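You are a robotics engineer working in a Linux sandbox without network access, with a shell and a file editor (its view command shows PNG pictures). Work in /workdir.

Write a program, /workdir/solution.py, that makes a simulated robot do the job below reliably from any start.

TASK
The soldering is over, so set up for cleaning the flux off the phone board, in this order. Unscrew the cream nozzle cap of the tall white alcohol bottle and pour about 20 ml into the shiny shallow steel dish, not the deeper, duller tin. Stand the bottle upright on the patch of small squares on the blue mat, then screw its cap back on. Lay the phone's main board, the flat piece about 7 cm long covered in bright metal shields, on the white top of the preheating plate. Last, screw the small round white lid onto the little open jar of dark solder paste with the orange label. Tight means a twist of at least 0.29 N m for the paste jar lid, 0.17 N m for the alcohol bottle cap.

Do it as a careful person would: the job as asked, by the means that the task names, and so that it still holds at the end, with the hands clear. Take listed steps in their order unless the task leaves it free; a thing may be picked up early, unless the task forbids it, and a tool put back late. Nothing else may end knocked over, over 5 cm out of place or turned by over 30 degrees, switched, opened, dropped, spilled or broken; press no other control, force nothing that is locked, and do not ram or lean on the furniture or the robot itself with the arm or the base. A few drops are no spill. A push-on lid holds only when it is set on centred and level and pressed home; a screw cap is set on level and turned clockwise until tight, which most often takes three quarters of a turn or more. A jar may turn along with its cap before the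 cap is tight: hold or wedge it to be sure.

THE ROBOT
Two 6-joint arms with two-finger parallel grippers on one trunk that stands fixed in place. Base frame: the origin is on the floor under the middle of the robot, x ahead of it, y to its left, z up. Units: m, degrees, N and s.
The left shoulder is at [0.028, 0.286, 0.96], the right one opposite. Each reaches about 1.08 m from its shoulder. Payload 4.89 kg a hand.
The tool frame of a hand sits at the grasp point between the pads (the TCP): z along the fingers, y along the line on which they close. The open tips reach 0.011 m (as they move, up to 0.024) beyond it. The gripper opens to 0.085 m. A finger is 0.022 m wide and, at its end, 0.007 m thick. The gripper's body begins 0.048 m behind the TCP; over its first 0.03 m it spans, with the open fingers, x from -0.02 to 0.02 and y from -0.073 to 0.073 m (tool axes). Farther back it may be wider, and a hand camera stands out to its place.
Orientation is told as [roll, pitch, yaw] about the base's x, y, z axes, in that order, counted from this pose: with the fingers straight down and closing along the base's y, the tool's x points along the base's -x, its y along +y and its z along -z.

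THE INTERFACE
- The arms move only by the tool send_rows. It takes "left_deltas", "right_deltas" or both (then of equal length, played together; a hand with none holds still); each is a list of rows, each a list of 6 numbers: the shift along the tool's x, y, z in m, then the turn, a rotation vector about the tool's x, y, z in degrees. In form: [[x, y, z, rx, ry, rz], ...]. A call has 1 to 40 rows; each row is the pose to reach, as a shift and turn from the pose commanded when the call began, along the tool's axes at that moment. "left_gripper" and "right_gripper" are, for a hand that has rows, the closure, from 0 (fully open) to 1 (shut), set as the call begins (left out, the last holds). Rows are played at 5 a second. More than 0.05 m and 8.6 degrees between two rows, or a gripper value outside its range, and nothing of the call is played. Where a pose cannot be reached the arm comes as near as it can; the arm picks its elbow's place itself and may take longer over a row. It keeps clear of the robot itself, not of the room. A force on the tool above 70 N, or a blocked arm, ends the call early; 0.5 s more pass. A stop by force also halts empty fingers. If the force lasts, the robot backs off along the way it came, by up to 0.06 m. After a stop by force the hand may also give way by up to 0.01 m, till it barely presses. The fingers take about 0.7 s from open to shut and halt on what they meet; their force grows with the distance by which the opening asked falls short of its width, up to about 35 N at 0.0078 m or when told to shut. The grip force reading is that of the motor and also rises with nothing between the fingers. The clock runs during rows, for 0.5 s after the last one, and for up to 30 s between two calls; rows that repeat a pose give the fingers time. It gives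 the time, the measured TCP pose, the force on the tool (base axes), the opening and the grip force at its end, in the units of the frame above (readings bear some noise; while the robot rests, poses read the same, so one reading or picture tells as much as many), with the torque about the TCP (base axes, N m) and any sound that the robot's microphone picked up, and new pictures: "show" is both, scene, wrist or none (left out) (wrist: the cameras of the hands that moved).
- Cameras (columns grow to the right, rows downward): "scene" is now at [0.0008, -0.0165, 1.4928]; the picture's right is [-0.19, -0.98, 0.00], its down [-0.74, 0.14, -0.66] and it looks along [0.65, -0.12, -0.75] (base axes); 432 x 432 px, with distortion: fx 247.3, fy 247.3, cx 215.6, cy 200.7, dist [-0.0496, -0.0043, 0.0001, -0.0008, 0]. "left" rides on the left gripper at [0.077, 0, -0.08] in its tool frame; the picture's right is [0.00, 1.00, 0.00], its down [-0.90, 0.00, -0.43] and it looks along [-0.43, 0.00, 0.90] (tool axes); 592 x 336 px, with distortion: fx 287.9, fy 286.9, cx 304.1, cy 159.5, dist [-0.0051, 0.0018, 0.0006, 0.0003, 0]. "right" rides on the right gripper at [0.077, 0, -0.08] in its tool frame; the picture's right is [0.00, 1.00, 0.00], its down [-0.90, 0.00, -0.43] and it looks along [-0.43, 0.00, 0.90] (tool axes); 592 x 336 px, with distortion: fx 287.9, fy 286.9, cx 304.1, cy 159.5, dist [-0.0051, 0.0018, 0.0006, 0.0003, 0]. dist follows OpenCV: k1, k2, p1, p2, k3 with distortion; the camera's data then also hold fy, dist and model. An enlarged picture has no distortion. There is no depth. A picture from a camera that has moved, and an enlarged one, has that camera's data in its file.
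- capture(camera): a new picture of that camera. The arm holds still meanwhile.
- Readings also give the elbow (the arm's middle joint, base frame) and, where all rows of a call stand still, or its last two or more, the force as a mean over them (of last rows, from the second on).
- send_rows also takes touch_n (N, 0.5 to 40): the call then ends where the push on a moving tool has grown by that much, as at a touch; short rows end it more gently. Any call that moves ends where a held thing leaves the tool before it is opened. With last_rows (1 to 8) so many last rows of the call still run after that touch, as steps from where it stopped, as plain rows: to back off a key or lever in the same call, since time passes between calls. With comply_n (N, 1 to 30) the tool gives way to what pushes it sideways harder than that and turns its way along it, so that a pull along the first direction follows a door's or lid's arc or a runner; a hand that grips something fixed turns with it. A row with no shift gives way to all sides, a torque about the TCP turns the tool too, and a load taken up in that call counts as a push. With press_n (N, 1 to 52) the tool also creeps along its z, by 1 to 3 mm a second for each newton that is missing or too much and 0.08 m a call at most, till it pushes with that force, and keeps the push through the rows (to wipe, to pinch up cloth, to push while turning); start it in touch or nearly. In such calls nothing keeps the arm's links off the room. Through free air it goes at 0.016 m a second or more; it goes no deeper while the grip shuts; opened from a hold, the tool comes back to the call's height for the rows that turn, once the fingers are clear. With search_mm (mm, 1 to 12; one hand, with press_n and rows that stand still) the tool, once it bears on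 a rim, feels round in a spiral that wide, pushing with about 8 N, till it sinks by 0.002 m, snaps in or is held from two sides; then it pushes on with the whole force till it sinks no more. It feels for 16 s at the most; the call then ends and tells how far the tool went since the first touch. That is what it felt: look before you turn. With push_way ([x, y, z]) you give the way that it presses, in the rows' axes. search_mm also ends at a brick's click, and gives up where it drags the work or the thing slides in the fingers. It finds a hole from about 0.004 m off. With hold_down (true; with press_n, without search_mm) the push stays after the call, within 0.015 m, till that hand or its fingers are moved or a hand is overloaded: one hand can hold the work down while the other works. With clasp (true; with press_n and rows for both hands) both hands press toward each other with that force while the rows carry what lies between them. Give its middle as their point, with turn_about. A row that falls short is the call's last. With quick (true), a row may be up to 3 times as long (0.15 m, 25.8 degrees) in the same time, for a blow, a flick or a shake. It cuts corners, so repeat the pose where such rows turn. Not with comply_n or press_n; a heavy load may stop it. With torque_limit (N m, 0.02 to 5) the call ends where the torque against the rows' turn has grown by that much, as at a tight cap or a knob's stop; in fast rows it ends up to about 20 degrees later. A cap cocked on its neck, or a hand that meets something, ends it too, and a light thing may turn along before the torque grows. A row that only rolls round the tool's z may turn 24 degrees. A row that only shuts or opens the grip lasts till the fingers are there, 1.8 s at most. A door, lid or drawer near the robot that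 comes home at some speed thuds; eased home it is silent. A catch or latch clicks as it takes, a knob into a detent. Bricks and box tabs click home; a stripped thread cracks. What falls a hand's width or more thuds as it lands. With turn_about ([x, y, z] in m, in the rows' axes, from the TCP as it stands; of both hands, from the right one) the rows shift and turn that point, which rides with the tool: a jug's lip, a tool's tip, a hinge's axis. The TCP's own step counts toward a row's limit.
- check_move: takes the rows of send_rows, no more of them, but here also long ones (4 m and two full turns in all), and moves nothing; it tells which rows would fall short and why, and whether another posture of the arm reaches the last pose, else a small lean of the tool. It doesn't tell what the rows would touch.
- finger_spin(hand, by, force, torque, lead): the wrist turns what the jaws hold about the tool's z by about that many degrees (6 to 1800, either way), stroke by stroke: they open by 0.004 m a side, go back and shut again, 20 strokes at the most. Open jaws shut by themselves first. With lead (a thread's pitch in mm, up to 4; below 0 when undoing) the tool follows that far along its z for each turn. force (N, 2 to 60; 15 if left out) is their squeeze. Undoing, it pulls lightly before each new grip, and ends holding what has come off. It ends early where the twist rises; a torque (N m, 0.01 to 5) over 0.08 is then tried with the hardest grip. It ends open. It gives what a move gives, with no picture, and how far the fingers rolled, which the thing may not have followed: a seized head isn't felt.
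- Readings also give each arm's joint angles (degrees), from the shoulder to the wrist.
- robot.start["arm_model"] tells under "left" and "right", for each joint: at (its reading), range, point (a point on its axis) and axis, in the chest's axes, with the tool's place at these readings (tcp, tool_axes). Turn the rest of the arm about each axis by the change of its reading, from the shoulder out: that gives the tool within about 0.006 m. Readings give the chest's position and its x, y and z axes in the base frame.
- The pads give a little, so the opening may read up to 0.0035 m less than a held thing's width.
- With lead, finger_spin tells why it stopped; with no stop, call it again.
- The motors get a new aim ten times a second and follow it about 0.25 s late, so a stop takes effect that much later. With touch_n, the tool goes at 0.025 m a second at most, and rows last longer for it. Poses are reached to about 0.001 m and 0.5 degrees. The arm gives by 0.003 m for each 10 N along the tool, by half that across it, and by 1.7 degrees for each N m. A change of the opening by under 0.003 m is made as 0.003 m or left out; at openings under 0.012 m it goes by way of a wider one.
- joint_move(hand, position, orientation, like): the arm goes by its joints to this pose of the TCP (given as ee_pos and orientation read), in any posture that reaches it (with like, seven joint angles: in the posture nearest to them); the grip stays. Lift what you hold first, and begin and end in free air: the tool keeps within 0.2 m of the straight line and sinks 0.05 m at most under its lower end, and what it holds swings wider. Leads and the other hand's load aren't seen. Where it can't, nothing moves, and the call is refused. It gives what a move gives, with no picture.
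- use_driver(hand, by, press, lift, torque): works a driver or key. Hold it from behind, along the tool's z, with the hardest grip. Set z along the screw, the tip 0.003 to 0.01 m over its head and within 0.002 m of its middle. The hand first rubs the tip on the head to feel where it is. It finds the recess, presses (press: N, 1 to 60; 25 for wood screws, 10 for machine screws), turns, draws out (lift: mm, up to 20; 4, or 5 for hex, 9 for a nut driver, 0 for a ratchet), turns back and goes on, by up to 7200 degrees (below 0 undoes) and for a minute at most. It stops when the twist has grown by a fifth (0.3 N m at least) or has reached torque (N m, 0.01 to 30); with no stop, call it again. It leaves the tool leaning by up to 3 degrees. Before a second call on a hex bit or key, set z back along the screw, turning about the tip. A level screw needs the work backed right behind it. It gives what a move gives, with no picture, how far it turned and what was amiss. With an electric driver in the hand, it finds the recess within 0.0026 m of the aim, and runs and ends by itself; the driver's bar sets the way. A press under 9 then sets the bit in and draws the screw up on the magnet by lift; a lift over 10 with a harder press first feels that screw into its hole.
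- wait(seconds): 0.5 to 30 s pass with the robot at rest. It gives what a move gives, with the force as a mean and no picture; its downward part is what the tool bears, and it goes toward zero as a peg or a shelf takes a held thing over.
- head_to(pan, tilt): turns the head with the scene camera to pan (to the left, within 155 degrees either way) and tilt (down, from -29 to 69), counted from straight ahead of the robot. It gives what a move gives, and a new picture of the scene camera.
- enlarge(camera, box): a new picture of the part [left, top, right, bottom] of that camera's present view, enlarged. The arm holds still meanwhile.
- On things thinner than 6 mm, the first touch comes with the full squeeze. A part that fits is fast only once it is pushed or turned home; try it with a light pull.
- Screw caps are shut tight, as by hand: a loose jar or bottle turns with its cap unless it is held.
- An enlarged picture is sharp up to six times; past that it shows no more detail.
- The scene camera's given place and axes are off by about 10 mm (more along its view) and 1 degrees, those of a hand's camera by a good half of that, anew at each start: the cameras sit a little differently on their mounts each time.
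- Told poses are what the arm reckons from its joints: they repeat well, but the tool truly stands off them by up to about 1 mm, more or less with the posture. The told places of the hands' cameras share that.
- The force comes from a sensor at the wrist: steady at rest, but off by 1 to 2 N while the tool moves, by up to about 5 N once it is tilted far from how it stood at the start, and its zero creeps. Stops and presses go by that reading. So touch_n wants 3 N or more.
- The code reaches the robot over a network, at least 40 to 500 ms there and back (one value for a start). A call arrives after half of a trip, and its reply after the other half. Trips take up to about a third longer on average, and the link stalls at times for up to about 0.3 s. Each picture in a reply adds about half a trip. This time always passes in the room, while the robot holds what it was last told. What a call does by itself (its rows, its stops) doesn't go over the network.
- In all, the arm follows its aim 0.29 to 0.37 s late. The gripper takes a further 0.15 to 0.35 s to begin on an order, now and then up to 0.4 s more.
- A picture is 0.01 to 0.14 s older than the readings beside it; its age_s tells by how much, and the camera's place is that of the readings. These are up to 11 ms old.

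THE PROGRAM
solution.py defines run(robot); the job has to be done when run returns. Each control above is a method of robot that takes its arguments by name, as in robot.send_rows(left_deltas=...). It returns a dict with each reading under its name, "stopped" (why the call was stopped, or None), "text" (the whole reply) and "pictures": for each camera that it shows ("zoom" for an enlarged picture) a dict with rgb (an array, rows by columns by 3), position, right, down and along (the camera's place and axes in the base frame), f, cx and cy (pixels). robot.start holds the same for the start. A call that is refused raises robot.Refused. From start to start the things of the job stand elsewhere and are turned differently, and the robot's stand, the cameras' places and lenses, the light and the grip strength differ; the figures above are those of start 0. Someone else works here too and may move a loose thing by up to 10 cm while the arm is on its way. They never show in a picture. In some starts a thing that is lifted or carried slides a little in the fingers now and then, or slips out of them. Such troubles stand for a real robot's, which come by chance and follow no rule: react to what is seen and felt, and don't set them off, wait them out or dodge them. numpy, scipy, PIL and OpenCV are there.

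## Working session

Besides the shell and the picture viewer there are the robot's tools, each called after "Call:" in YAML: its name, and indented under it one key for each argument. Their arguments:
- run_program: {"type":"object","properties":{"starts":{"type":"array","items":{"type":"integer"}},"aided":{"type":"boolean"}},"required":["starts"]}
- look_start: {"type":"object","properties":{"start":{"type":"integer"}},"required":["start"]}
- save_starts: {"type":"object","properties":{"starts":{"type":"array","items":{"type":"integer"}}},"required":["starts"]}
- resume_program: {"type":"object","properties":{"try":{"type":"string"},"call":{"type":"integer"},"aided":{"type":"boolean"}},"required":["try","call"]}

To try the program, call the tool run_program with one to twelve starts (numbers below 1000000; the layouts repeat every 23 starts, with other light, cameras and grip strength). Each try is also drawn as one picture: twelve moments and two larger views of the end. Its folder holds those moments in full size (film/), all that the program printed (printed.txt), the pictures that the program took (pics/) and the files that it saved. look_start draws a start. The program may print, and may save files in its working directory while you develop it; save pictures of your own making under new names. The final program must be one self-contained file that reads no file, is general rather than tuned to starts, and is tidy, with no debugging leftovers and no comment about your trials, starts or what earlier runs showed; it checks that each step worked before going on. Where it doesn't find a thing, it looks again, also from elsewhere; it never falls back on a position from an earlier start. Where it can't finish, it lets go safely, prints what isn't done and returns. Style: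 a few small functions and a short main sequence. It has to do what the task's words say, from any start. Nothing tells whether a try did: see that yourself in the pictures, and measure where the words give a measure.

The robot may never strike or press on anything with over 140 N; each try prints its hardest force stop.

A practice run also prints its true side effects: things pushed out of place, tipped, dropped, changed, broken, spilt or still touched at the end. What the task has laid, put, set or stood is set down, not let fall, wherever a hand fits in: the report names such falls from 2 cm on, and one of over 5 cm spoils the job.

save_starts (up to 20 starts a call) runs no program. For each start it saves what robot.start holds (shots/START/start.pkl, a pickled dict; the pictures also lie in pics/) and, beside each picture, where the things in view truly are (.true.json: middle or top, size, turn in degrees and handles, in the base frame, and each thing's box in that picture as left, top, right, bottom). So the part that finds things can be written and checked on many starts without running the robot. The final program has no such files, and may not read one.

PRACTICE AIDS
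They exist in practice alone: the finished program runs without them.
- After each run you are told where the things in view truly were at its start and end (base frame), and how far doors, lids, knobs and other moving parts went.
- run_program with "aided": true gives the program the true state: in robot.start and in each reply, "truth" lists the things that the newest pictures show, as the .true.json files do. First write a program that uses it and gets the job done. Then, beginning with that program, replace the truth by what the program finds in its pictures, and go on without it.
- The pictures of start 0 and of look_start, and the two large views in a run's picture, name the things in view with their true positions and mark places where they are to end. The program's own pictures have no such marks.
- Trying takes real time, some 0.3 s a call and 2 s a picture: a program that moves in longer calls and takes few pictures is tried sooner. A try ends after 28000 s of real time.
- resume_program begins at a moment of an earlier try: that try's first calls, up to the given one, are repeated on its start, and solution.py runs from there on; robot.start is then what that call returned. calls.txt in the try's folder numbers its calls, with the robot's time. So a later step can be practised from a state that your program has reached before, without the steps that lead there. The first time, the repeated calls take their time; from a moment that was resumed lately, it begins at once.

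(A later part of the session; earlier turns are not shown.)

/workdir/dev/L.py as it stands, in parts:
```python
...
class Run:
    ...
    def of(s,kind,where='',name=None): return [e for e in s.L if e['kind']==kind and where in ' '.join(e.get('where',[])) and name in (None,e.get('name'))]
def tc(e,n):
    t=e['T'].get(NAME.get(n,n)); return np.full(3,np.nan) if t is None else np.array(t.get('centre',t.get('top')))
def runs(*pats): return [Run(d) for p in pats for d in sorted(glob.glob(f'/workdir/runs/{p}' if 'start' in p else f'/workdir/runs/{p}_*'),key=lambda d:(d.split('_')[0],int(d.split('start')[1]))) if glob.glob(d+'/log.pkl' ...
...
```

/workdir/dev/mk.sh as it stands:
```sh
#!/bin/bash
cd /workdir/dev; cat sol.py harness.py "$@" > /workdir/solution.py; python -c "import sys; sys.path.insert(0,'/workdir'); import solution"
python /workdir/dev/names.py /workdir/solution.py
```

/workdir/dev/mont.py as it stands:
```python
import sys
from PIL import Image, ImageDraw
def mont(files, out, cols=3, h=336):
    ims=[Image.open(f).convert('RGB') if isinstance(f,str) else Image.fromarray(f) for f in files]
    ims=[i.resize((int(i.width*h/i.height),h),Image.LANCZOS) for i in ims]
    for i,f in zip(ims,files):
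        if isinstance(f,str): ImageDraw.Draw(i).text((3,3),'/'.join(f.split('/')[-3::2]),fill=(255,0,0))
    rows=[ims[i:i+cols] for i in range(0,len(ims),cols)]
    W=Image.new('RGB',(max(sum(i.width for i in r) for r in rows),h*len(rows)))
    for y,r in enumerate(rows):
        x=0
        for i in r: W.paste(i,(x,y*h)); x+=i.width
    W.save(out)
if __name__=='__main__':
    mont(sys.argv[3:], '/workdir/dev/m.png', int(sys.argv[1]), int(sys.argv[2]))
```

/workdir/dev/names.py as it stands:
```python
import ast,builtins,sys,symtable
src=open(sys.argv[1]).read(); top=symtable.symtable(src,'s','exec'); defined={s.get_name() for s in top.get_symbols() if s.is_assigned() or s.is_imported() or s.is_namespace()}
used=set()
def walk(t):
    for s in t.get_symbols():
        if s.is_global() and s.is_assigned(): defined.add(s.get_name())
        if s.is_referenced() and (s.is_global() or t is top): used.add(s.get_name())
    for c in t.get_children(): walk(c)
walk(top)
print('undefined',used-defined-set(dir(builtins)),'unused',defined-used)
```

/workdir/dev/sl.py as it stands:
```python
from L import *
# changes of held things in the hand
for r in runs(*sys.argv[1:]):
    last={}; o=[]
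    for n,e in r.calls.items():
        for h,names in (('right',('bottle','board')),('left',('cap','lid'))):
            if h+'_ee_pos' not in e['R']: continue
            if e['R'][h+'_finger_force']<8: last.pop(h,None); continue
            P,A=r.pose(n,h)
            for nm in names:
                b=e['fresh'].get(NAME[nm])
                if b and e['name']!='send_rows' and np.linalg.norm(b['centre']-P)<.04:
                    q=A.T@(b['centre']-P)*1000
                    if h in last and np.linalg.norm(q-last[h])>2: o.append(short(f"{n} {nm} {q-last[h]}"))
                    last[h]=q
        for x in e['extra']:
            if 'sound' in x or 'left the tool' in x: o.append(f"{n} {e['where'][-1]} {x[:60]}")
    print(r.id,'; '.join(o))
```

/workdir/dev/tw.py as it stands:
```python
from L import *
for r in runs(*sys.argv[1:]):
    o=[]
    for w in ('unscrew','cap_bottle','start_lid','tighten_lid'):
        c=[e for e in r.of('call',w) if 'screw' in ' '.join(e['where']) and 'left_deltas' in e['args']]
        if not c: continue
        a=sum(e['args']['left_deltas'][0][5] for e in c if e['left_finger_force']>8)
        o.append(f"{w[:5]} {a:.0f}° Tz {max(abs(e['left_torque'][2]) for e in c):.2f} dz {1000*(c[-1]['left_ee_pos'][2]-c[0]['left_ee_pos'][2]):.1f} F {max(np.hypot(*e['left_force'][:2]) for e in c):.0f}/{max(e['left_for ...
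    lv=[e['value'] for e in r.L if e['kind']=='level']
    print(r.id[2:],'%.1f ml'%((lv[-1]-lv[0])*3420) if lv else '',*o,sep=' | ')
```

```bash
cd /workdir/dev && ./mk.sh && cat L.py | head -80
```

```text
undefined set() unused set()
import pickle, glob, re, sys, numpy as np, json, cv2
from PIL import Image
from mont import mont
import sol
from sol import *
np.set_printoptions(precision=1, suppress=True, linewidth=220)
NAME=dict(patch='mat screw grid',lid='paste jar lid',jar='solder paste jar',bottle='alcohol bottle',mouth='alcohol bottle',dish='steel dipping dish',board='phone main board',plate='preheating plate top',cap='alcohol bottle cap'); NAME['fallen cap']=NAME['cap']; NAME['closed jar']=NAME['jar']
class Run:
    def __init__(s,d):
        s.d=d.rstrip('/'); s.id=s.d.split('/')[-1]; s.L=pickle.load(open(s.d+'/log.pkl','rb')); s.calls={e['n']:e for e in s.L if e['kind']=='call'}
        T={}; R={}
        for e in s.L:
            if e['kind']=='call':
                e['fresh']={t['name']:t for t in e.get('truth') or []}; T={**T,**e['fresh']}; R={**R,**{k:v for k,v in e.items() if k.startswith(('left_','right_')) or k=='t'}}
            e['T']=T; e['R']=R
        s.cal={}
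        for e in s.L:
            if e['kind']=='mount': h=s.calls[e['n']]['args'].get('camera'); m=e['value']
            if e['kind']=='white': s.cal[h]=m,e['value']
    def pic(s,n):
        f=sorted(glob.glob(f'{s.d}/pics/*.png'),key=lambda f:int(f.split('/')[-1].split('_')[0]))[3+[k for k,e in s.calls.items() if e['name'] in('capture','enlarge')].index(n)]; p=json.load(open(f[:-4]+'.json')); p['rgb']=np.array(Image.open(f).convert('RGB')); p['file']=f; return p
    def pose(s,n,h): R=s.calls[n]['R']; return np.array(R[h+'_ee_pos']),tool_axes(R[h+'_orientation'])
    def view(s,n): h=s.calls[n]['args']['camera']; return View(s.pic(n),s.pose(n,h),*s.cal[h])
    def of(s,kind,where='',name=None): return [e for e in s.L if e['kind']==kind and where in ' '.join(e.get('where',[])) and name in (None,e.get('name'))]
def tc(e,n):
    t=e['T'].get(NAME.get(n,n)); return np.full(3,np.nan) if t is None else np.array(t.get('centre',t.get('top')))
def runs(*pats): return [Run(d) for p in pats for d in sorted(glob.glob(f'/workdir/runs/{p}' if 'start' in p else f'/workdir/runs/{p}_*'),key=lambda d:(d.split('_')[0],int(d.split('start')[1]))) if glob.glob(d+'/log.pkl')]
def over(v,*P,k=2,box=None,g=.8):
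    im=cv2.resize(np.uint8((v.picture['rgb']/255.)**g*255),None,fx=k,fy=k,interpolation=cv2.INTER_CUBIC)
    for Q,c in zip(P,[(255,0,0),(0,255,0),(255,255,0)]):
        for u,w in zip(*v.pixels(Q.reshape(-1,3))): cv2.circle(im,(int(u*k+k/2),int(w*k+k/2)),1,c,-1)
    return im if box is None else im[box[1]*k:box[3]*k,box[0]*k:box[2]*k]
def line(e):
    if e['kind']=='search': return f"{e['n']} ? {e['name']} span {e['span']} err {(e['found'][:2]-tc(e,e['name'])[:2])*1000} turn {e['found'][3]:.0f} score {e['score']:.2f} cpu {e['cpu']:.1f}"
    if e['kind']!='call': return f"{e['n']} {e['kind']} {e['value']*1000 if e['kind'] in('mount','level') else e['value']}"
    a=e['args']; h='left' if 'left_deltas' in a else 'right' if 'right_deltas' in a else a.get('camera',a.get('hand','left')); R=e['R']
    o={k:round(v,2) for k,v in a.items() if isinstance(v,(int,float))}
    return f"{e['n']} t{R['t']:.0f} {[w for w in e['where'] if 'persist' not in w][0]} {e['where'][-1].split(':')[0]} {h[0]} {np.array(R[h+'_ee_pos'])*1000} {np.array(R[h+'_orientation'])} F{np.array(R[h+'_force'])} Tz {R[h+'_torque'][2]} w{R[h+'_grip_width']*1000:.1f}/{R[h+'_finger_force']} {o or ''} {(e.get('stopped') or '')[:22]}"
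def short(t):
    for a,b in [('touch_n','tn'),('_gripper',''),('stopped in row','STOP'),(' play',''),("'",''),('[ ','['),(' ]',']')]: t=t.replace(a,b)
    return re.sub(' +',' ',t)
if __name__=='__main__':
    for r in runs(sys.argv[1]):
        print(r.id)
        if sys.argv[2]=='s':
            for e in r.L:
                if e['kind'] not in('call','exc'): print(line(e))
        else:
            a,b=map(int,sys.argv[2:4])
            if a<0: a,b=len(r.calls)+a,9999
            for e in r.L:
                if a<=e['n']<=b and e['kind']!='exc':
                    print(short(line(e)))
                    for n in sys.argv[4:]:
                        t=e.get('fresh',{}).get(NAME[n])
                        if t and e['name']!='send_rows': print('      ',n,np.array(t['centre'])*1000,t.get('yaw'),t.get('tilt'))
```

Call:
run_program:
  starts: [129,134,138,139,140,141,142,143,144,145,146,157]
  aided: true

```text
start 129: the program ran to its end; ended at 716 s after 374 calls; force stops 0; side effects: none; picture: runs/037_start129/film.png
truly, at the start (base frame, m): alcohol bottle middle [0.382, -0.08, 0.803], turned 175.0 degrees; steel dipping dish middle [0.499, -0.215, 0.764], turned 19.0 degrees; mat screw grid top [0.499, 0.124, 0.753], turned -90.0 degrees; phone main board middle [0.491, -0.118, 0.751], turned -42.0 degrees; preheating plate top top [0.755, -0.11, 0.829], turned -90.0 degrees; solder paste jar middle [0.555, 0.186, 0.768], turned 95.0 degrees; alcohol bottle cap middle [0.382, -0.08, 0.865], turned 175.0 degrees; paste jar lid middle [0.47, 0.19, 0.757], turned -90.0 degrees; marker pen middle [0.603, 0.222, 0.757], turned -1.0 degrees; phone battery middle [0.517, 0.27, 0.76], turned -91.0 degrees; opened phone middle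 [0.529, 0.268, 0.757], turned -91.0 degrees; marker pen cap middle [0.603, 0.272, 0.757], turned -1.0 degrees; plastic pry pick middle [0.445, 0.25, 0.753], turned -90.0 degrees; purple screwdriver middle [0.621, 0.253, 0.757], turned 2.0 degrees; tweezers arm middle [0.627, 0.261, 0.757], turned to -0.0 degrees (shut 0.0, open 3.0); tweezers middle [0.627, 0.268, 0.754], turned -177.0 degrees
truly, at the end (base frame, m): alcohol bottle middle [0.51, 0.111, 0.806], turned 171.0 degrees; steel dipping dish middle [0.499, -0.215, 0.764], turned 19.0 degrees; mat screw grid top [0.499, 0.124, 0.753], turned -90.0 degrees; phone main board middle [0.746, -0.111, 0.83], turned 91.0 degrees; preheating plate top top [0.755, -0.11, 0.829], turned -90.0 degrees; solder paste jar middle [0.555, 0.186, 0.768], turned 67.0 degrees; charging board middle [0.527, 0.364, 0.754], turned -90.0 degrees; steel spatula middle [0.508, 0.407, 0.755], turned 128.0 degrees; crumpled tissue middle [0.5, 0.44, 0.76]; flux syringe middle [0.462, 0.328, 0.762], turned 118.0 degrees; flex cable middle [0.533, 0.339, 0.755], turned -90.0 degrees; toothbrush middle [0.425, 0.417, 0.758], turned 129.0 degrees; shield plate middle [0.607, 0.403, 0.754], turned -90.0 degrees; flux syringe cap middle [0.429, 0.31, 0.762], turned 118.0 degrees; phone battery middle [0.517, 0.27, 0.76], turned -91.0 degrees; grey screwdriver middle [0.429, 0.343, 0.761], turned 125.0 degrees
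truly, parts that move: tweezers arm turns from 0 (shut) to 3 (open) degrees: -0 at the start, -0 to -0 on the way, -0 at the end; plate temperature dial turns from 0 (shut) to 270 (open) degrees: 0 at the start, 0 to 0 on the way, 0 at the end; preheating plate switch turns from 0 (shut) to 44 (open) degrees: -0 at the start, -0 to -0 on the way, -0 at the end
The bench is set up.

start 134: the program ran to its end; ended at 708 s after 378 calls; force stops 0; side effects: none; picture: runs/037_start134/film.png
truly, at the start (base frame, m): alcohol bottle middle [0.406, 0.025, 0.803], turned 50.0 degrees; steel dipping dish middle [0.613, 0.021, 0.764], turned 136.0 degrees; mat screw grid top [0.499, 0.124, 0.753], turned -90.0 degrees; phone main board middle [0.485, -0.114, 0.751], turned 39.0 degrees; preheating plate top top [0.755, -0.11, 0.829], turned -90.0 degrees; solder paste jar middle [0.502, 0.135, 0.768], turned 137.0 degrees; alcohol bottle cap middle [0.406, 0.025, 0.865], turned 50.0 degrees; phone battery middle [0.517, 0.27, 0.76], turned -91.0 degrees; scrap tin middle [0.605, -0.21, 0.768], turned -90.0 degrees; opened phone middle [0.529, 0.268, 0.757], turned -91.0 degrees; flux syringe middle [0.462, 0.328, 0.762], turned 118.0 degrees; paste jar lid middle [0.47, 0.19, 0.757], turned -90.0 degrees; scrap shield middle [0.593, -0.203, 0.755], turned -120.0 degrees; flux syringe cap middle [0.429, 0.31, 0.762], turned 118.0 degrees; plastic pry pick middle [0.445, 0.25, 0.753], turned -90.0 degrees; earpiece speaker middle [0.454, 0.298, 0.754], turned -89.0 degrees
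truly, at the end (base frame, m): alcohol bottle middle [0.441, 0.108, 0.806], turned 46.0 degrees; steel dipping dish middle [0.613, 0.021, 0.764], turned 136.0 degrees; mat screw grid top [0.499, 0.124, 0.753], turned -90.0 degrees; phone main board middle [0.751, -0.109, 0.83], turned 91.0 degrees; preheating plate top top [0.755, -0.11, 0.829], turned -90.0 degrees; solder paste jar middle [0.504, 0.136, 0.768], turned 108.0 degrees; charging board middle [0.527, 0.364, 0.754], turned -90.0 degrees; crumpled tissue middle [0.5, 0.44, 0.76]; flux syringe middle [0.462, 0.328, 0.762], turned 118.0 degrees; flex cable middle [0.533, 0.339, 0.755], turned -90.0 degrees; shield plate middle [0.607, 0.403, 0.754], turned -90.0 degrees; toothbrush middle [0.425, 0.417, 0.758], turned 129.0 degrees; flux syringe cap middle [0.429, 0.31, 0.762], turned 118.0 degrees; phone battery middle [0.517, 0.27, 0.76], turned -91.0 degrees; grey screwdriver middle [0.429, 0.343, 0.761], turned 125.0 degrees; earpiece speaker middle [0.454, 0.298, 0.754], turned -89.0 degrees
truly, parts that move: tweezers arm turns from 0 (shut) to 3 (open) degrees: -0 at the start, -0 to -0 on the way, -0 at the end; plate temperature dial turns from 0 (shut) to 270 (open) degrees: 0 at the start, 0 to 0 on the way, 0 at the end; preheating plate switch turns from 0 (shut) to 44 (open) degrees: -0 at the start, -0 to -0 on the way, -0 at the end; focus knob turns from -300 (shut) to 300 (open) degrees: -0.2 at the start, -0.2 to -0.2 on the way, -0.2 at the end
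The bench is set up.

start 138: the program ran to its end; ended at 717 s after 408 calls; force stops 0; side effects: none; picture: runs/037_start138/film.png
truly, at the start (base frame, m): alcohol bottle middle [0.468, -0.113, 0.803], turned 81.0 degrees; steel dipping dish middle [0.625, -0.109, 0.764], turned -157.0 degrees; mat screw grid top [0.549, 0.074, 0.753], turned -90.0 degrees; phone main board middle [0.57, -0.258, 0.751], turned -22.0 degrees; preheating plate top top [0.805, -0.16, 0.829], turned -90.0 degrees; solder paste jar middle [0.532, 0.082, 0.768], turned -82.0 degrees; scrap shield middle [0.655, -0.274, 0.755], turned 0.0 degrees; scrap tin middle [0.655, -0.26, 0.768], turned -90.0 degrees; scrap shield middle [0.643, -0.253, 0.755], turned -120.0 degrees; scrap shield middle [0.667, -0.253, 0.755], turned 120.0 degrees; preheating plate switch middle [0.717, -0.24, 0.775], turned to -0.0 degrees (shut 0.0, open 44.0); plate temperature dial middle [0.72, -0.184, 0.779], turned to 0.0 degrees (shut 0.0, open 270.0); alcohol bottle cap middle [0.468, -0.113, 0.865], turned 81.0 degrees; phone battery middle [0.567, 0.22, 0.76], turned -91.0 degrees; paste jar lid middle [0.52, 0.14, 0.757], turned -90.0 degrees; opened phone middle [0.579, 0.218, 0.757], turned -91.0 degrees
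truly, at the end (base frame, m): alcohol bottle middle [0.609, 0.056, 0.806], turned 83.0 degrees; steel dipping dish middle [0.625, -0.109, 0.764], turned -157.0 degrees; mat screw grid top [0.549, 0.074, 0.753], turned -90.0 degrees; phone main board middle [0.8, -0.161, 0.83], turned 91.0 degrees; preheating plate top top [0.805, -0.16, 0.829], turned -90.0 degrees; solder paste jar middle [0.531, 0.082, 0.768], turned -113.0 degrees; focus knob middle [0.611, 0.624, 0.965], turned to -0.2 degrees (shut -300.0, open 300.0); crumpled tissue middle [0.55, 0.39, 0.76]; toothbrush middle [0.475, 0.367, 0.758], turned 129.0 degrees; flux syringe middle [0.512, 0.278, 0.762], turned 118.0 degrees; green film scrap middle [0.587, 0.344, 0.753], turned -90.0 degrees; charging board middle [0.577, 0.314, 0.754], turned -90.0 degrees; dark sim tray middle [0.602, 0.335, 0.756], turned -90.0 degrees; grey screwdriver middle [0.478, 0.293, 0.761], turned 125.0 degrees; front camera middle [0.617, 0.353, 0.755], turned -91.0 degrees; rear camera middle [0.615, 0.325, 0.755], turned -90.0 degrees
truly, parts that move: preheating plate switch turns from 0 (shut) to 44 (open) degrees: -0 at the start, -0 to -0 on the way, -0 at the end; plate temperature dial turns from 0 (shut) to 270 (open) degrees: 0 at the start, 0 to 0 on the way, 0 at the end; focus knob turns from -300 (shut) to 300 (open) degrees: -0.2 at the start, -0.2 to -0.2 on the way, -0.2 at the end; tweezers arm turns from 0 (shut) to 3 (open) degrees: -0 at the start, -0 to -0 on the way, -0 at the end
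The bench is set up.

start 139: the program ran to its end; ended at 671 s after 353 calls; force stops 0; side effects: none; picture: runs/037_start139/film.png
truly, at the start (base frame, m): alcohol bottle middle [0.499, -0.096, 0.803], turned 145.0 degrees; steel dipping dish middle [0.618, -0.066, 0.764], turned 57.0 degrees; mat screw grid top [0.549, 0.124, 0.753], turned -90.0 degrees; phone main board middle [0.548, -0.175, 0.751], turned -141.0 degrees; preheating plate top top [0.805, -0.11, 0.829], turned -90.0 degrees; solder paste jar middle [0.427, 0.158, 0.769], turned 32.0 degrees; preheating plate switch middle [0.717, -0.19, 0.775], turned to -0.0 degrees (shut 0.0, open 44.0); marker pen cap middle [0.653, 0.272, 0.757], turned -1.0 degrees; vibration motor middle [0.631, 0.307, 0.754], turned -90.0 degrees; scrap tin middle [0.655, -0.21, 0.768], turned -90.0 degrees; purple screwdriver middle [0.671, 0.253, 0.757], turned 2.0 degrees; tweezers arm middle [0.677, 0.261, 0.757], turned to -0.0 degrees (shut 0.0, open 3.0); phone battery middle [0.567, 0.27, 0.76], turned -91.0 degrees; opened phone middle [0.579, 0.268, 0.757], turned -91.0 degrees; tweezers middle [0.677, 0.268, 0.754], turned -177.0 degrees; proximity sensor middle [0.634, 0.337, 0.754], turned -90.0 degrees
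truly, at the end (base frame, m): alcohol bottle middle [0.596, 0.108, 0.806], turned 156.0 degrees; steel dipping dish middle [0.618, -0.066, 0.764], turned 57.0 degrees; mat screw grid top [0.549, 0.124, 0.753], turned -90.0 degrees; phone main board middle [0.802, -0.108, 0.83], turned 91.0 degrees; preheating plate top top [0.805, -0.11, 0.829], turned -90.0 degrees; solder paste jar middle [0.429, 0.158, 0.769], turned 7.0 degrees; flux syringe middle [0.512, 0.328, 0.762], turned 118.0 degrees; used wick piece middle [0.501, 0.386, 0.753], turned -90.0 degrees; toothbrush middle [0.475, 0.417, 0.758], turned 129.0 degrees; grey screwdriver middle [0.479, 0.343, 0.761], turned 125.0 degrees; crumpled tissue middle [0.55, 0.44, 0.76]; steel spatula middle [0.558, 0.407, 0.755], turned 128.0 degrees; flux syringe cap middle [0.479, 0.31, 0.762], turned 118.0 degrees; charging board middle [0.577, 0.364, 0.754], turned -90.0 degrees; green film scrap middle [0.587, 0.394, 0.753], turned -90.0 degrees; flex cable middle [0.583, 0.339, 0.755], turned -90.0 degrees
truly, parts that move: preheating plate switch turns from 0 (shut) to 44 (open) degrees: -0 at the start, -0 to -0 on the way, -0 at the end; tweezers arm turns from 0 (shut) to 3 (open) degrees: -0 at the start, -0 to -0 on the way, -0 at the end; plate temperature dial turns from 0 (shut) to 270 (open) degrees: 0 at the start, 0 to 0 on the way, 0 at the end; focus knob turns from -300 (shut) to 300 (open) degrees: -0.2 at the start, -0.2 to -0.2 on the way, -0.2 at the end
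The bench is set up.

start 140: the program ran to its end; ended at 647 s after 354 calls; force stops 0; side effects: none; picture: runs/037_start140/film.png
truly, at the start (base frame, m): alcohol bottle middle [0.453, -0.032, 0.803], turned 75.0 degrees; steel dipping dish middle [0.646, -0.078, 0.764], turned 130.0 degrees; mat screw grid top [0.549, 0.124, 0.753], turned -90.0 degrees; phone main board middle [0.575, 0.013, 0.751], turned 175.0 degrees; preheating plate top top [0.805, -0.11, 0.829], turned -90.0 degrees; solder paste jar middle [0.459, 0.108, 0.768], turned 164.0 degrees; preheating plate switch middle [0.717, -0.19, 0.775], turned to -0.0 degrees (shut 0.0, open 44.0); scrap tin middle [0.655, -0.21, 0.768], turned -90.0 degrees; scrap shield middle [0.655, -0.224, 0.755], turned 0.0 degrees; plate temperature dial middle [0.72, -0.134, 0.779], turned to 0.0 degrees (shut 0.0, open 270.0); scrap shield middle [0.643, -0.203, 0.755], turned -120.0 degrees; scrap shield middle [0.667, -0.203, 0.755], turned 120.0 degrees; preheating plate middle [0.804, -0.11, 0.789], turned -90.0 degrees; alcohol bottle cap middle [0.453, -0.032, 0.865], turned 75.0 degrees; flux syringe cap middle [0.479, 0.31, 0.762], turned 118.0 degrees; flux syringe middle [0.512, 0.328, 0.762], turned 118.0 degrees
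truly, at the end (base frame, m): alcohol bottle middle [0.607, 0.109, 0.806], turned 71.0 degrees; steel dipping dish middle [0.646, -0.078, 0.764], turned 130.0 degrees; mat screw grid top [0.549, 0.124, 0.753], turned -90.0 degrees; phone main board middle [0.8, -0.112, 0.83], turned 90.0 degrees; preheating plate top top [0.805, -0.11, 0.829], turned -90.0 degrees; solder paste jar middle [0.459, 0.108, 0.768], turned 138.0 degrees; flux syringe middle [0.512, 0.328, 0.762], turned 118.0 degrees; used wick piece middle [0.501, 0.386, 0.753], turned -90.0 degrees; grey screwdriver middle [0.479, 0.343, 0.761], turned 125.0 degrees; toothbrush middle [0.475, 0.417, 0.758], turned 129.0 degrees; crumpled tissue middle [0.55, 0.44, 0.76]; steel spatula middle [0.558, 0.407, 0.755], turned 128.0 degrees; flux syringe cap middle [0.479, 0.31, 0.762], turned 118.0 degrees; earpiece speaker middle [0.504, 0.298, 0.754], turned -89.0 degrees; phone battery middle [0.567, 0.27, 0.76], turned -91.0 degrees; opened phone middle [0.579, 0.268, 0.757], turned -91.0 degrees
truly, parts that move: preheating plate switch turns from 0 (shut) to 44 (open) degrees: -0 at the start, -0 to -0 on the way, -0 at the end; plate temperature dial turns from 0 (shut) to 270 (open) degrees: 0 at the start, 0 to 0 on the way, 0 at the end; tweezers arm turns from 0 (shut) to 3 (open) degrees: -0 at the start, -0 to -0 on the way, -0 at the end; focus knob turns from -300 (shut) to 300 (open) degrees: -0.2 at the start, -0.2 to -0.2 on the way, -0.2 at the end
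The bench is set up.

start 141: the program ran to its end; ended at 792 s after 419 calls; force stops 0; side effects: none; picture: runs/037_start141/film.png
truly, at the start (base frame, m): alcohol bottle middle [0.635, -0.011, 0.803], turned 0.0 degrees; steel dipping dish middle [0.629, 0.08, 0.764], turned -127.0 degrees; mat screw grid top [0.549, 0.174, 0.753], turned -90.0 degrees; phone main board middle [0.475, -0.062, 0.751], turned 124.0 degrees; preheating plate top top [0.805, -0.06, 0.829], turned -90.0 degrees; solder paste jar middle [0.425, 0.165, 0.769], turned 52.0 degrees; alcohol bottle cap middle [0.635, -0.011, 0.865], turned 0.0 degrees; marker pen cap middle [0.653, 0.322, 0.757], turned -1.0 degrees; solder mask vial middle [0.672, 0.408, 0.759], turned 1.0 degrees; tweezers arm middle [0.677, 0.311, 0.757], turned to -0.0 degrees (shut 0.0, open 3.0); purple screwdriver middle [0.671, 0.303, 0.757], turned 2.0 degrees; vibration motor middle [0.631, 0.357, 0.754], turned -90.0 degrees; solder mask vial cap middle [0.672, 0.418, 0.759], turned 1.0 degrees; boot lead middle [0.669, 0.408, 0.759], turned -91.0 degrees; proximity sensor middle [0.634, 0.387, 0.754], turned -90.0 degrees; tweezers middle [0.677, 0.318, 0.754], turned -177.0 degrees
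truly, at the end (base frame, m): alcohol bottle middle [0.598, 0.156, 0.806], turned 17.0 degrees; steel dipping dish middle [0.629, 0.08, 0.764], turned -127.0 degrees; mat screw grid top [0.549, 0.174, 0.753], turned -90.0 degrees; phone main board middle [0.805, -0.061, 0.83], turned 91.0 degrees; preheating plate top top [0.805, -0.06, 0.829], turned -90.0 degrees; solder paste jar middle [0.428, 0.165, 0.769], turned 20.0 degrees; flux syringe middle [0.512, 0.378, 0.762], turned 118.0 degrees; flux syringe cap middle [0.479, 0.36, 0.762], turned 118.0 degrees; grey screwdriver middle [0.478, 0.393, 0.761], turned 125.0 degrees; earpiece speaker middle [0.504, 0.348, 0.754], turned -89.0 degrees; phone battery middle [0.567, 0.32, 0.76], turned -91.0 degrees; flex cable middle [0.583, 0.389, 0.755], turned -90.0 degrees; used wick piece middle [0.501, 0.436, 0.753], turned -90.0 degrees; alcohol bottle cap middle [0.598, 0.156, 0.868], turned 110.0 degrees; steel spatula middle [0.558, 0.457, 0.755], turned 128.0 degrees; opened phone middle [0.579, 0.318, 0.757], turned -91.0 degrees
truly, parts that move: tweezers arm turns from 0 (shut) to 3 (open) degrees: -0 at the start, -0 to -0 on the way, -0 at the end; plate temperature dial turns from 0 (shut) to 270 (open) degrees: 0 at the start, 0 to 0 on the way, 0 at the end; preheating plate switch turns from 0 (shut) to 44 (open) degrees: -0 at the start, -0 to -0 on the way, -0 at the end
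The bench is set up.

start 142: the program ran to its end; ended at 733 s after 406 calls; force stops 0; side effects: none; picture: runs/037_start142/film.png
truly, at the start (base frame, m): alcohol bottle middle [0.618, -0.045, 0.803], turned -49.0 degrees; steel dipping dish middle [0.518, -0.038, 0.764], turned -166.0 degrees; mat screw grid top [0.599, 0.124, 0.753], turned -90.0 degrees; phone main board middle [0.607, -0.112, 0.751], turned -17.0 degrees; preheating plate top top [0.855, -0.11, 0.829], turned -90.0 degrees; solder paste jar middle [0.662, 0.127, 0.768], turned 52.0 degrees; scrap tin middle [0.705, -0.21, 0.768], turned -90.0 degrees; scrap shield middle [0.705, -0.224, 0.755], turned 0.0 degrees; scrap shield middle [0.693, -0.203, 0.755], turned -120.0 degrees; paste jar lid middle [0.57, 0.19, 0.757], turned -90.0 degrees; scrap shield middle [0.717, -0.203, 0.755], turned 120.0 degrees; stencil case middle [0.512, 0.25, 0.754], turned -90.0 degrees; plastic pry pick middle [0.545, 0.25, 0.753], turned -90.0 degrees; preheating plate switch middle [0.767, -0.19, 0.775], turned to -0.0 degrees (shut 0.0, open 44.0); flux syringe cap middle [0.529, 0.31, 0.762], turned 118.0 degrees; alcohol bottle cap middle [0.618, -0.045, 0.865], turned -49.0 degrees
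truly, at the end (base frame, m): alcohol bottle middle [0.541, 0.108, 0.806], turned -36.0 degrees; steel dipping dish middle [0.518, -0.038, 0.764], turned -166.0 degrees; mat screw grid top [0.599, 0.124, 0.753], turned -90.0 degrees; phone main board middle [0.845, -0.111, 0.83], turned 91.0 degrees; preheating plate top top [0.855, -0.11, 0.829], turned -90.0 degrees; solder paste jar middle [0.663, 0.128, 0.768], turned 16.0 degrees; grey screwdriver middle [0.529, 0.343, 0.761], turned 125.0 degrees; toothbrush middle [0.525, 0.417, 0.758], turned 129.0 degrees; flux syringe middle [0.562, 0.328, 0.762], turned 118.0 degrees; crumpled tissue middle [0.6, 0.44, 0.76]; earpiece speaker middle [0.554, 0.298, 0.754], turned -89.0 degrees; stencil case middle [0.512, 0.25, 0.754], turned -90.0 degrees; plastic pry pick middle [0.545, 0.25, 0.753], turned -90.0 degrees; phone battery middle [0.617, 0.27, 0.76], turned -91.0 degrees; alcohol bottle cap middle [0.541, 0.108, 0.868], turned -23.0 degrees; opened phone middle [0.629, 0.268, 0.757], turned -91.0 degrees
truly, parts that move: preheating plate switch turns from 0 (shut) to 44 (open) degrees: -0 at the start, -0 to -0 on the way, -0 at the end; plate temperature dial turns from 0 (shut) to 270 (open) degrees: 0 at the start, 0 to 0 on the way, 0 at the end; tweezers arm turns from 0 (shut) to 3 (open) degrees: -0 at the start, -0 to -0 on the way, -0 at the end; focus knob turns from -300 (shut) to 300 (open) degrees: -0.2 at the start, -0.2 to -0.2 on the way, -0.2 at the end
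The bench is set up.

start 143: the program ran to its end; ended at 656 s after 396 calls; force stops 0; side effects: none; picture: runs/037_start143/film.png
truly, at the start (base frame, m): alcohol bottle middle [0.433, -0.089, 0.803], turned -21.0 degrees; steel dipping dish middle [0.611, -0.041, 0.764], turned -105.0 degrees; mat screw grid top [0.549, 0.124, 0.753], turned -90.0 degrees; phone main board middle [0.489, -0.151, 0.751], turned -43.0 degrees; preheating plate top top [0.805, -0.11, 0.829], turned -90.0 degrees; solder paste jar middle [0.592, 0.14, 0.768], turned 8.0 degrees; alcohol bottle cap middle [0.433, -0.089, 0.865], turned -21.0 degrees; phone battery middle [0.567, 0.27, 0.76], turned -91.0 degrees; opened phone middle [0.579, 0.268, 0.757], turned -91.0 degrees; flux syringe middle [0.512, 0.328, 0.762], turned 118.0 degrees; flux syringe cap middle [0.479, 0.31, 0.762], turned 118.0 degrees; earpiece speaker middle [0.504, 0.298, 0.754], turned -89.0 degrees; plastic pry pick middle [0.495, 0.25, 0.753], turned -90.0 degrees; flex cable middle [0.583, 0.339, 0.755], turned -90.0 degrees; paste jar lid middle [0.52, 0.19, 0.757], turned -90.0 degrees; vibration motor middle [0.631, 0.307, 0.754], turned -90.0 degrees
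truly, at the end (base frame, m): alcohol bottle middle [0.49, 0.107, 0.806], turned -21.0 degrees; steel dipping dish middle [0.611, -0.041, 0.764], turned -105.0 degrees; mat screw grid top [0.549, 0.124, 0.753], turned -90.0 degrees; phone main board middle [0.805, -0.11, 0.83], turned 91.0 degrees; preheating plate top top [0.805, -0.11, 0.829], turned -90.0 degrees; solder paste jar middle [0.592, 0.141, 0.768], turned -7.0 degrees; flux syringe middle [0.512, 0.328, 0.762], turned 118.0 degrees; grey screwdriver middle [0.479, 0.343, 0.761], turned 125.0 degrees; toothbrush middle [0.475, 0.417, 0.758], turned 129.0 degrees; crumpled tissue middle [0.55, 0.44, 0.76]; flux syringe cap middle [0.479, 0.31, 0.762], turned 118.0 degrees; flex cable middle [0.583, 0.339, 0.755], turned -90.0 degrees; earpiece speaker middle [0.504, 0.298, 0.754], turned -89.0 degrees; phone battery middle [0.567, 0.27, 0.76], turned -91.0 degrees; opened phone middle [0.579, 0.268, 0.757], turned -91.0 degrees; plastic pry pick middle [0.495, 0.25, 0.753], turned -90.0 degrees
truly, parts that move: plate temperature dial turns from 0 (shut) to 270 (open) degrees: 0 at the start, 0 to 0 on the way, 0 at the end; preheating plate switch turns from 0 (shut) to 44 (open) degrees: -0 at the start, -0 to -0 on the way, -0 at the end; tweezers arm turns from 0 (shut) to 3 (open) degrees: -0 at the start, -0 to -0 on the way, -0 at the end; focus knob turns from -300 (shut) to 300 (open) degrees: -0.2 at the start, -0.2 to -0.2 on the way, -0.2 at the end
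The bench is set up.

start 144: the program ran to its end; ended at 673 s after 360 calls; force stops 0; side effects: none; picture: runs/037_start144/film.png
truly, at the start (base frame, m): alcohol bottle middle [0.53, 0.085, 0.803], turned 5.0 degrees; steel dipping dish middle [0.639, 0.078, 0.764], turned -107.0 degrees; mat screw grid top [0.549, 0.174, 0.753], turned -90.0 degrees; phone main board middle [0.589, -0.022, 0.751], turned 110.0 degrees; preheating plate top top [0.805, -0.06, 0.829], turned -90.0 degrees; solder paste jar middle [0.537, 0.187, 0.768], turned -155.0 degrees; alcohol bottle cap middle [0.53, 0.085, 0.865], turned 5.0 degrees; scrap tin middle [0.655, -0.16, 0.768], turned -90.0 degrees; flux syringe middle [0.512, 0.378, 0.762], turned 118.0 degrees; flux syringe cap middle [0.479, 0.36, 0.762], turned 118.0 degrees; scrap shield middle [0.643, -0.153, 0.755], turned -120.0 degrees; grey screwdriver middle [0.479, 0.393, 0.761], turned 125.0 degrees; scrap shield middle [0.655, -0.174, 0.755], turned 0.0 degrees; earpiece speaker middle [0.504, 0.348, 0.754], turned -89.0 degrees; phone battery middle [0.567, 0.32, 0.76], turned -91.0 degrees; scrap shield middle [0.667, -0.153, 0.755], turned 120.0 degrees
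truly, at the end (base frame, m): alcohol bottle middle [0.604, 0.158, 0.806], turned 9.0 degrees; steel dipping dish middle [0.639, 0.078, 0.764], turned -107.0 degrees; mat screw grid top [0.549, 0.174, 0.753], turned -90.0 degrees; phone main board middle [0.798, -0.06, 0.83], turned 91.0 degrees; preheating plate top top [0.805, -0.06, 0.829], turned -90.0 degrees; solder paste jar middle [0.535, 0.188, 0.768], turned 178.0 degrees; flux syringe middle [0.512, 0.378, 0.762], turned 118.0 degrees; flux syringe cap middle [0.479, 0.36, 0.762], turned 118.0 degrees; grey screwdriver middle [0.479, 0.393, 0.761], turned 125.0 degrees; earpiece speaker middle [0.504, 0.348, 0.754], turned -89.0 degrees; phone battery middle [0.567, 0.32, 0.76], turned -91.0 degrees; flex cable middle [0.583, 0.389, 0.755], turned -90.0 degrees; charging board middle [0.577, 0.414, 0.754], turned -90.0 degrees; alcohol bottle cap middle [0.604, 0.158, 0.868], turned -156.0 degrees; opened phone middle [0.579, 0.318, 0.757], turned -91.0 degrees; toothbrush middle [0.475, 0.467, 0.758], turned 129.0 degrees
truly, parts that move: plate temperature dial turns from 0 (shut) to 270 (open) degrees: 0 at the start, 0 to 0 on the way, 0 at the end; preheating plate switch turns from 0 (shut) to 44 (open) degrees: -0 at the start, -0 to -0 on the way, -0 at the end; tweezers arm turns from 0 (shut) to 3 (open) degrees: -0 at the start, -0 to -0 on the way, -0 at the end
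The bench is set up.

start 145: the program ran to its end; ended at 717 s after 352 calls; force stops 0; side effects: none; picture: runs/037_start145/film.png
truly, at the start (base frame, m): alcohol bottle middle [0.427, 0.012, 0.803], turned 141.0 degrees; steel dipping dish middle [0.589, -0.084, 0.764], turned -170.0 degrees; mat screw grid top [0.499, 0.124, 0.753], turned -90.0 degrees; phone main board middle [0.515, -0.165, 0.751], turned 127.0 degrees; preheating plate top top [0.755, -0.11, 0.829], turned -90.0 degrees; solder paste jar middle [0.439, 0.128, 0.768], turned -176.0 degrees; alcohol bottle cap middle [0.427, 0.012, 0.865], turned 141.0 degrees; paste jar lid middle [0.47, 0.19, 0.757], turned -90.0 degrees; marker pen middle [0.603, 0.222, 0.757], turned -1.0 degrees; phone battery middle [0.517, 0.27, 0.76], turned -91.0 degrees; opened phone middle [0.529, 0.268, 0.757], turned -91.0 degrees; marker pen cap middle [0.603, 0.272, 0.757], turned -1.0 degrees; purple screwdriver middle [0.621, 0.253, 0.757], turned 2.0 degrees; plastic pry pick middle [0.445, 0.25, 0.753], turned -90.0 degrees; tweezers arm middle [0.627, 0.261, 0.757], turned to -0.0 degrees (shut 0.0, open 3.0); tweezers middle [0.627, 0.268, 0.754], turned -177.0 degrees
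truly, at the end (base frame, m): alcohol bottle middle [0.547, 0.107, 0.806], turned 141.0 degrees; steel dipping dish middle [0.589, -0.084, 0.764], turned -170.0 degrees; mat screw grid top [0.499, 0.124, 0.753], turned -90.0 degrees; phone main board middle [0.745, -0.111, 0.83], turned 91.0 degrees; preheating plate top top [0.755, -0.11, 0.829], turned -90.0 degrees; solder paste jar middle [0.437, 0.128, 0.768], turned 152.0 degrees; dark sim tray middle [0.552, 0.385, 0.756], turned -90.0 degrees; steel spatula middle [0.508, 0.407, 0.755], turned 128.0 degrees; charging board middle [0.527, 0.364, 0.754], turned -90.0 degrees; crumpled tissue middle [0.5, 0.44, 0.76]; flux syringe middle [0.462, 0.328, 0.762], turned 118.0 degrees; green film scrap middle [0.537, 0.394, 0.753], turned -90.0 degrees; rear camera middle [0.565, 0.375, 0.755], turned -90.0 degrees; flex cable middle [0.533, 0.339, 0.755], turned -90.0 degrees; front camera middle [0.567, 0.403, 0.755], turned -91.0 degrees; microphone board middle [0.567, 0.414, 0.754], turned -90.0 degrees
truly, parts that move: tweezers arm turns from 0 (shut) to 3 (open) degrees: -0 at the start, -0 to -0 on the way, -0 at the end; plate temperature dial turns from 0 (shut) to 270 (open) degrees: 0 at the start, 0 to 0 on the way, 0 at the end; preheating plate switch turns from 0 (shut) to 44 (open) degrees: -0 at the start, -0 to -0 on the way, -0 at the end; focus knob turns from -300 (shut) to 300 (open) degrees: -0.2 at the start, -0.2 to -0.2 on the way, -0.2 at the end
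The bench is set up.

start 146: the program ran to its end; ended at 688 s after 429 calls; force stops 0; side effects: none; picture: runs/037_start146/film.png
truly, at the start (base frame, m): alcohol bottle middle [0.465, -0.048, 0.803], turned 159.0 degrees; steel dipping dish middle [0.548, -0.143, 0.764], turned -130.0 degrees; mat screw grid top [0.549, 0.174, 0.753], turned -90.0 degrees; phone main board middle [0.426, -0.119, 0.751], turned 132.0 degrees; preheating plate top top [0.805, -0.06, 0.829], turned -90.0 degrees; solder paste jar middle [0.44, 0.156, 0.768], turned 5.0 degrees; paste jar lid middle [0.52, 0.24, 0.757], turned -90.0 degrees; marker pen middle [0.653, 0.272, 0.757], turned -1.0 degrees; phone battery middle [0.567, 0.32, 0.76], turned -91.0 degrees; opened phone middle [0.579, 0.318, 0.757], turned -91.0 degrees; marker pen cap middle [0.653, 0.322, 0.757], turned -1.0 degrees; tweezers arm middle [0.677, 0.311, 0.757], turned to -0.0 degrees (shut 0.0, open 3.0); purple screwdriver middle [0.671, 0.303, 0.757], turned 2.0 degrees; iron stand middle [0.735, 0.265, 0.772], turned -90.0 degrees; tweezers middle [0.677, 0.318, 0.754], turned -177.0 degrees; plastic pry pick middle [0.495, 0.3, 0.753], turned -90.0 degrees
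truly, at the end (base frame, m): alcohol bottle middle [0.586, 0.151, 0.806], turned 171.0 degrees; steel dipping dish middle [0.548, -0.143, 0.764], turned -130.0 degrees; mat screw grid top [0.549, 0.174, 0.753], turned -90.0 degrees; phone main board middle [0.796, -0.06, 0.83], turned 90.0 degrees; preheating plate top top [0.805, -0.06, 0.829], turned -90.0 degrees; solder paste jar middle [0.44, 0.156, 0.768], turned -17.0 degrees; flux syringe middle [0.512, 0.378, 0.762], turned 118.0 degrees; flux syringe cap middle [0.479, 0.36, 0.762], turned 118.0 degrees; grey screwdriver middle [0.479, 0.393, 0.761], turned 125.0 degrees; earpiece speaker middle [0.504, 0.348, 0.754], turned -89.0 degrees; phone battery middle [0.567, 0.32, 0.76], turned -91.0 degrees; used wick piece middle [0.501, 0.436, 0.753], turned -90.0 degrees; flex cable middle [0.583, 0.389, 0.755], turned -90.0 degrees; steel spatula middle [0.558, 0.457, 0.755], turned 128.0 degrees; alcohol bottle cap middle [0.586, 0.151, 0.868], turned 141.0 degrees; opened phone middle [0.579, 0.318, 0.757], turned -91.0 degrees
truly, parts that move: tweezers arm turns from 0 (shut) to 3 (open) degrees: -0 at the start, -0 to -0 on the way, -0 at the end; plate temperature dial turns from 0 (shut) to 270 (open) degrees: 0 at the start, 0 to 0 on the way, 0 at the end; preheating plate switch turns from 0 (shut) to 44 (open) degrees: -0 at the start, -0 to -0 on the way, -0 at the end
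The bench is set up.

start 157: the program ran to its end; ended at 774 s after 388 calls; force stops 0; side effects: none; picture: runs/037_start157/film.png
truly, at the start (base frame, m): alcohol bottle middle [0.406, 0.025, 0.803], turned 50.0 degrees; steel dipping dish middle [0.613, 0.021, 0.764], turned 136.0 degrees; mat screw grid top [0.499, 0.124, 0.753], turned -90.0 degrees; phone main board middle [0.485, -0.114, 0.751], turned 39.0 degrees; preheating plate top top [0.755, -0.11, 0.829], turned -90.0 degrees; solder paste jar middle [0.502, 0.135, 0.768], turned 137.0 degrees; tweezers arm middle [0.627, 0.261, 0.757], turned to -0.0 degrees (shut 0.0, open 3.0); marker pen cap middle [0.603, 0.272, 0.757], turned -1.0 degrees; purple screwdriver middle [0.621, 0.253, 0.757], turned 2.0 degrees; tweezers middle [0.627, 0.268, 0.754], turned -177.0 degrees; marker pen middle [0.603, 0.222, 0.757], turned -1.0 degrees; iron stand middle [0.685, 0.215, 0.772], turned -90.0 degrees; vibration motor middle [0.581, 0.307, 0.754], turned -90.0 degrees; solder mask vial middle [0.622, 0.358, 0.759], turned 1.0 degrees; proximity sensor middle [0.584, 0.337, 0.754], turned -90.0 degrees; boot lead middle [0.619, 0.358, 0.759], turned -91.0 degrees
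truly, at the end (base frame, m): alcohol bottle middle [0.439, 0.107, 0.806], turned 46.0 degrees; steel dipping dish middle [0.613, 0.021, 0.764], turned 136.0 degrees; mat screw grid top [0.499, 0.124, 0.753], turned -90.0 degrees; phone main board middle [0.754, -0.11, 0.83], turned 91.0 degrees; preheating plate top top [0.755, -0.11, 0.829], turned -90.0 degrees; solder paste jar middle [0.504, 0.137, 0.768], turned 106.0 degrees; crumpled tissue middle [0.5, 0.44, 0.76]; flux syringe middle [0.462, 0.328, 0.762], turned 118.0 degrees; flex cable middle [0.533, 0.339, 0.755], turned -90.0 degrees; toothbrush middle [0.425, 0.417, 0.758], turned 129.0 degrees; flux syringe cap middle [0.429, 0.31, 0.762], turned 118.0 degrees; phone battery middle [0.517, 0.27, 0.76], turned -91.0 degrees; grey screwdriver middle [0.429, 0.343, 0.761], turned 125.0 degrees; earpiece speaker middle [0.454, 0.298, 0.754], turned -89.0 degrees; focus knob middle [0.561, 0.674, 0.965], turned to -0.2 degrees (shut -300.0, open 300.0); opened phone middle [0.529, 0.268, 0.757], turned -91.0 degrees
truly, parts that move: tweezers arm turns from 0 (shut) to 3 (open) degrees: -0 at the start, -0 to -0 on the way, -0 at the end; plate temperature dial turns from 0 (shut) to 270 (open) degrees: 0 at the start, 0 to 0 on the way, 0 at the end; preheating plate switch turns from 0 (shut) to 44 (open) degrees: -0 at the start, -0 to -0 on the way, -0 at the end; focus knob turns from -300 (shut) to 300 (open) degrees: -0.2 at the start, -0.2 to -0.2 on the way, -0.2 at the end
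The bench is set up.
```

```bash
cd /workdir/dev && cp sol.py sol_037.py && python tw.py 037; python sl.py 037 2>&1 | tail -30; cat > t1.py <<'E'
from L import *
import sys
for r in runs(sys.argv[1]):
    S=r.of('search','start_lid','jar')
    print(r.id,[(f"{e['span']}",f"{e['score']:.2f}",str((e['found'][:2]-tc(e,'jar')[:2])*1000)) for e in S], [f"{e['score']:.2f}" for e in r.of('search','stand_jar')])
E
python t1.py 037
```

```text
7_start129 | 19.5 ml | unscr -360° Tz 0.05 dz -69.6 F 4/1 | cap_b 265° Tz 0.28 dz -2.3 F 2/5 | start 180° Tz 0.04 dz -4.0 F 3/7 | tight 145° Tz 0.44 dz -1.0 F 4/4
7_start134 | 19.5 ml | unscr -360° Tz 0.03 dz -70.3 F 1/1 | cap_b 265° Tz 0.29 dz -3.0 F 2/6 | start 180° Tz 0.05 dz -4.1 F 2/5 | tight 175° Tz 0.47 dz -3.0 F 4/5
7_start138 | 19.5 ml | unscr -360° Tz 0.04 dz -70.1 F 4/2 | cap_b 265° Tz 0.29 dz -3.3 F 4/4 | start 180° Tz 0.04 dz -2.2 F 5/5 | tight 150° Tz 0.45 dz -2.9 F 4/5
7_start139 | 19.5 ml | unscr -360° Tz 0.03 dz -69.7 F 4/1 | cap_b 265° Tz 0.31 dz -3.6 F 2/5 | start 180° Tz 0.07 dz -3.8 F 3/6 | tight 140° Tz 0.52 dz -1.8 F 3/6
7_start140 | 19.2 ml | unscr -360° Tz 0.04 dz -70.6 F 7/2 | cap_b 265° Tz 0.30 dz -2.7 F 5/7 | start 180° Tz 0.03 dz -3.6 F 3/6 | tight 145° Tz 0.47 dz -2.5 F 4/6
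7_start141 | 20.5 ml | unscr -360° Tz 0.06 dz -70.2 F 4/2 | cap_b 265° Tz 0.30 dz -2.3 F 5/6 | start 180° Tz 0.06 dz -3.4 F 4/7 | tight 150° Tz 0.49 dz -2.3 F 6/6
7_start142 | 19.5 ml | unscr -270° Tz 0.04 dz -69.8 F 4/3 | cap_b 265° Tz 0.29 dz -2.4 F 7/6 | start 180° Tz 0.03 dz -2.6 F 3/5 | tight 155° Tz 0.48 dz -2.9 F 2/5
7_start143 | 21.2 ml | unscr -270° Tz 0.03 dz -69.8 F 3/2 | cap_b 265° Tz 0.30 dz -2.6 F 3/5 | start 180° Tz 0.05 dz -3.0 F 2/5 | tight 165° Tz 0.47 dz -3.4 F 2/5
7_start144 | 23.9 ml | unscr -450° Tz 0.04 dz -70.3 F 11/4 | cap_b 265° Tz 0.27 dz -2.6 F 6/7 | start 180° Tz 0.03 dz -1.8 F 2/6 | tight 160° Tz 0.42 dz -2.2 F 3/6
7_start145 | 18.8 ml | unscr -360° Tz 0.03 dz -70.7 F 6/4 | cap_b 265° Tz 0.30 dz -2.4 F 5/6 | start 180° Tz 0.06 dz -2.4 F 3/6 | tight 150° Tz 0.48 dz -2.5 F 3/7
7_start146 | 21.9 ml | unscr -360° Tz 0.03 dz -70.8 F 3/2 | cap_b 265° Tz 0.30 dz -3.4 F 5/6 | start 180° Tz 0.05 dz -2.9 F 3/6 | tight 140° Tz 0.50 dz -3.0 F 3/6
7_start157 | 20.9 ml | unscr -360° Tz 0.04 dz -69.9 F 3/3 | cap_b 265° Tz 0.30 dz -3.5 F 2/7 | start 180° Tz 0.03 dz -1.7 F 3/6 | tight 170° Tz 0.42 dz -2.4 F 3/6
037_start129 91 bottle [-14.5 -0. 5.8]; 137 cap [-1.7 -0.7 -4.6]
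037_start134 
037_start138 238 play:337 stopped in row 1 (right hand): the held thing left the tool;; 258 play:337 stopped in row 5 (right hand): the held thing left the tool;
037_start139 135 cap [-1.1 0. -2.8]
037_start140 91 bottle [-3.9 -0.5 0.4]
037_start141 135 cap [1.6 -1.7 1.]
037_start142 91 bottle [-6.2 0.1 7.9]; 138 cap [-0.5 0.8 -3.]
037_start143 
037_start144 
037_start145 
037_start146 134 play:337 stopped in row 6 (left hand): the held thing left the tool; 
037_start157 
037_start129 [('0.012', '0.89', '[0.9 1.6]'), ('0.008', '0.90', '[0.8 1.7]'), ('0.012', '0.00', '[-10.   16.6]')] ['0.75']
037_start134 [('0.012', '0.93', '[0.7 0.3]'), ('0.008', '0.92', '[0.6 0.2]'), ('0.012', '0.00', '[-11.2 -15.6]')] ['0.76']
037_start138 [('0.012', '0.88', '[-0.4 -0.3]'), ('0.008', '0.88', '[-0.5 -0.3]'), ('0.012', '0.01', '[-17.3   7.9]')] ['0.62']
037_start139 [('0.012', '0.88', '[ 0.8 -0.2]'), ('0.008', '0.90', '[0.8 0. ]'), ('0.012', '0.00', '[-1.2 -9.6]')] ['0.77']
037_start140 [('0.012', '0.90', '[ 0.1 -0.2]'), ('0.008', '0.89', '[-0.2 -0.2]'), ('0.012', '0.01', '[ 1.2 -6.4]')] ['0.72']
037_start141 [('0.012', '0.91', '[ 1.8 -0.8]'), ('0.008', '0.91', '[ 1.8 -1. ]'), ('0.012', '0.00', '[-23.1 -14.9]')] ['0.80']
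037_start142 [('0.012', '0.88', '[ 0.5 -0.2]'), ('0.008', '0.89', '[ 0.5 -0.2]'), ('0.012', '0.00', '[-11.3 -17. ]')] ['0.78']
037_start143 [('0.012', '0.91', '[0.7 0.4]'), ('0.008', '0.93', '[0.5 0.4]'), ('0.012', '0.00', '[-10.3 -16.5]')] ['0.75']
037_start144 [('0.012', '0.89', '[-1.4  0.3]'), ('0.008', '0.90', '[-1.4  0.2]'), ('0.012', '0.02', '[-20.3   9.7]')] ['0.66']
037_start145 [('0.012', '0.88', '[-1.1  0. ]'), ('0.008', '0.89', '[-1.2 -0.3]'), ('0.012', '0.00', '[-23.  -14.2]')] ['0.69']
037_start146 [('0.012', '0.88', '[-0.2 -0.8]'), ('0.008', '0.88', '[-0.2 -0.9]'), ('0.012', '0.03', '[ 0.3 -8.2]')] ['0.70']
037_start157 [('0.012', '0.91', '[0.4 0.8]'), ('0.008', '0.90', '[0.6 0.9]'), ('0.012', '0.00', '[-14.2 -15.9]')] ['0.77']
```

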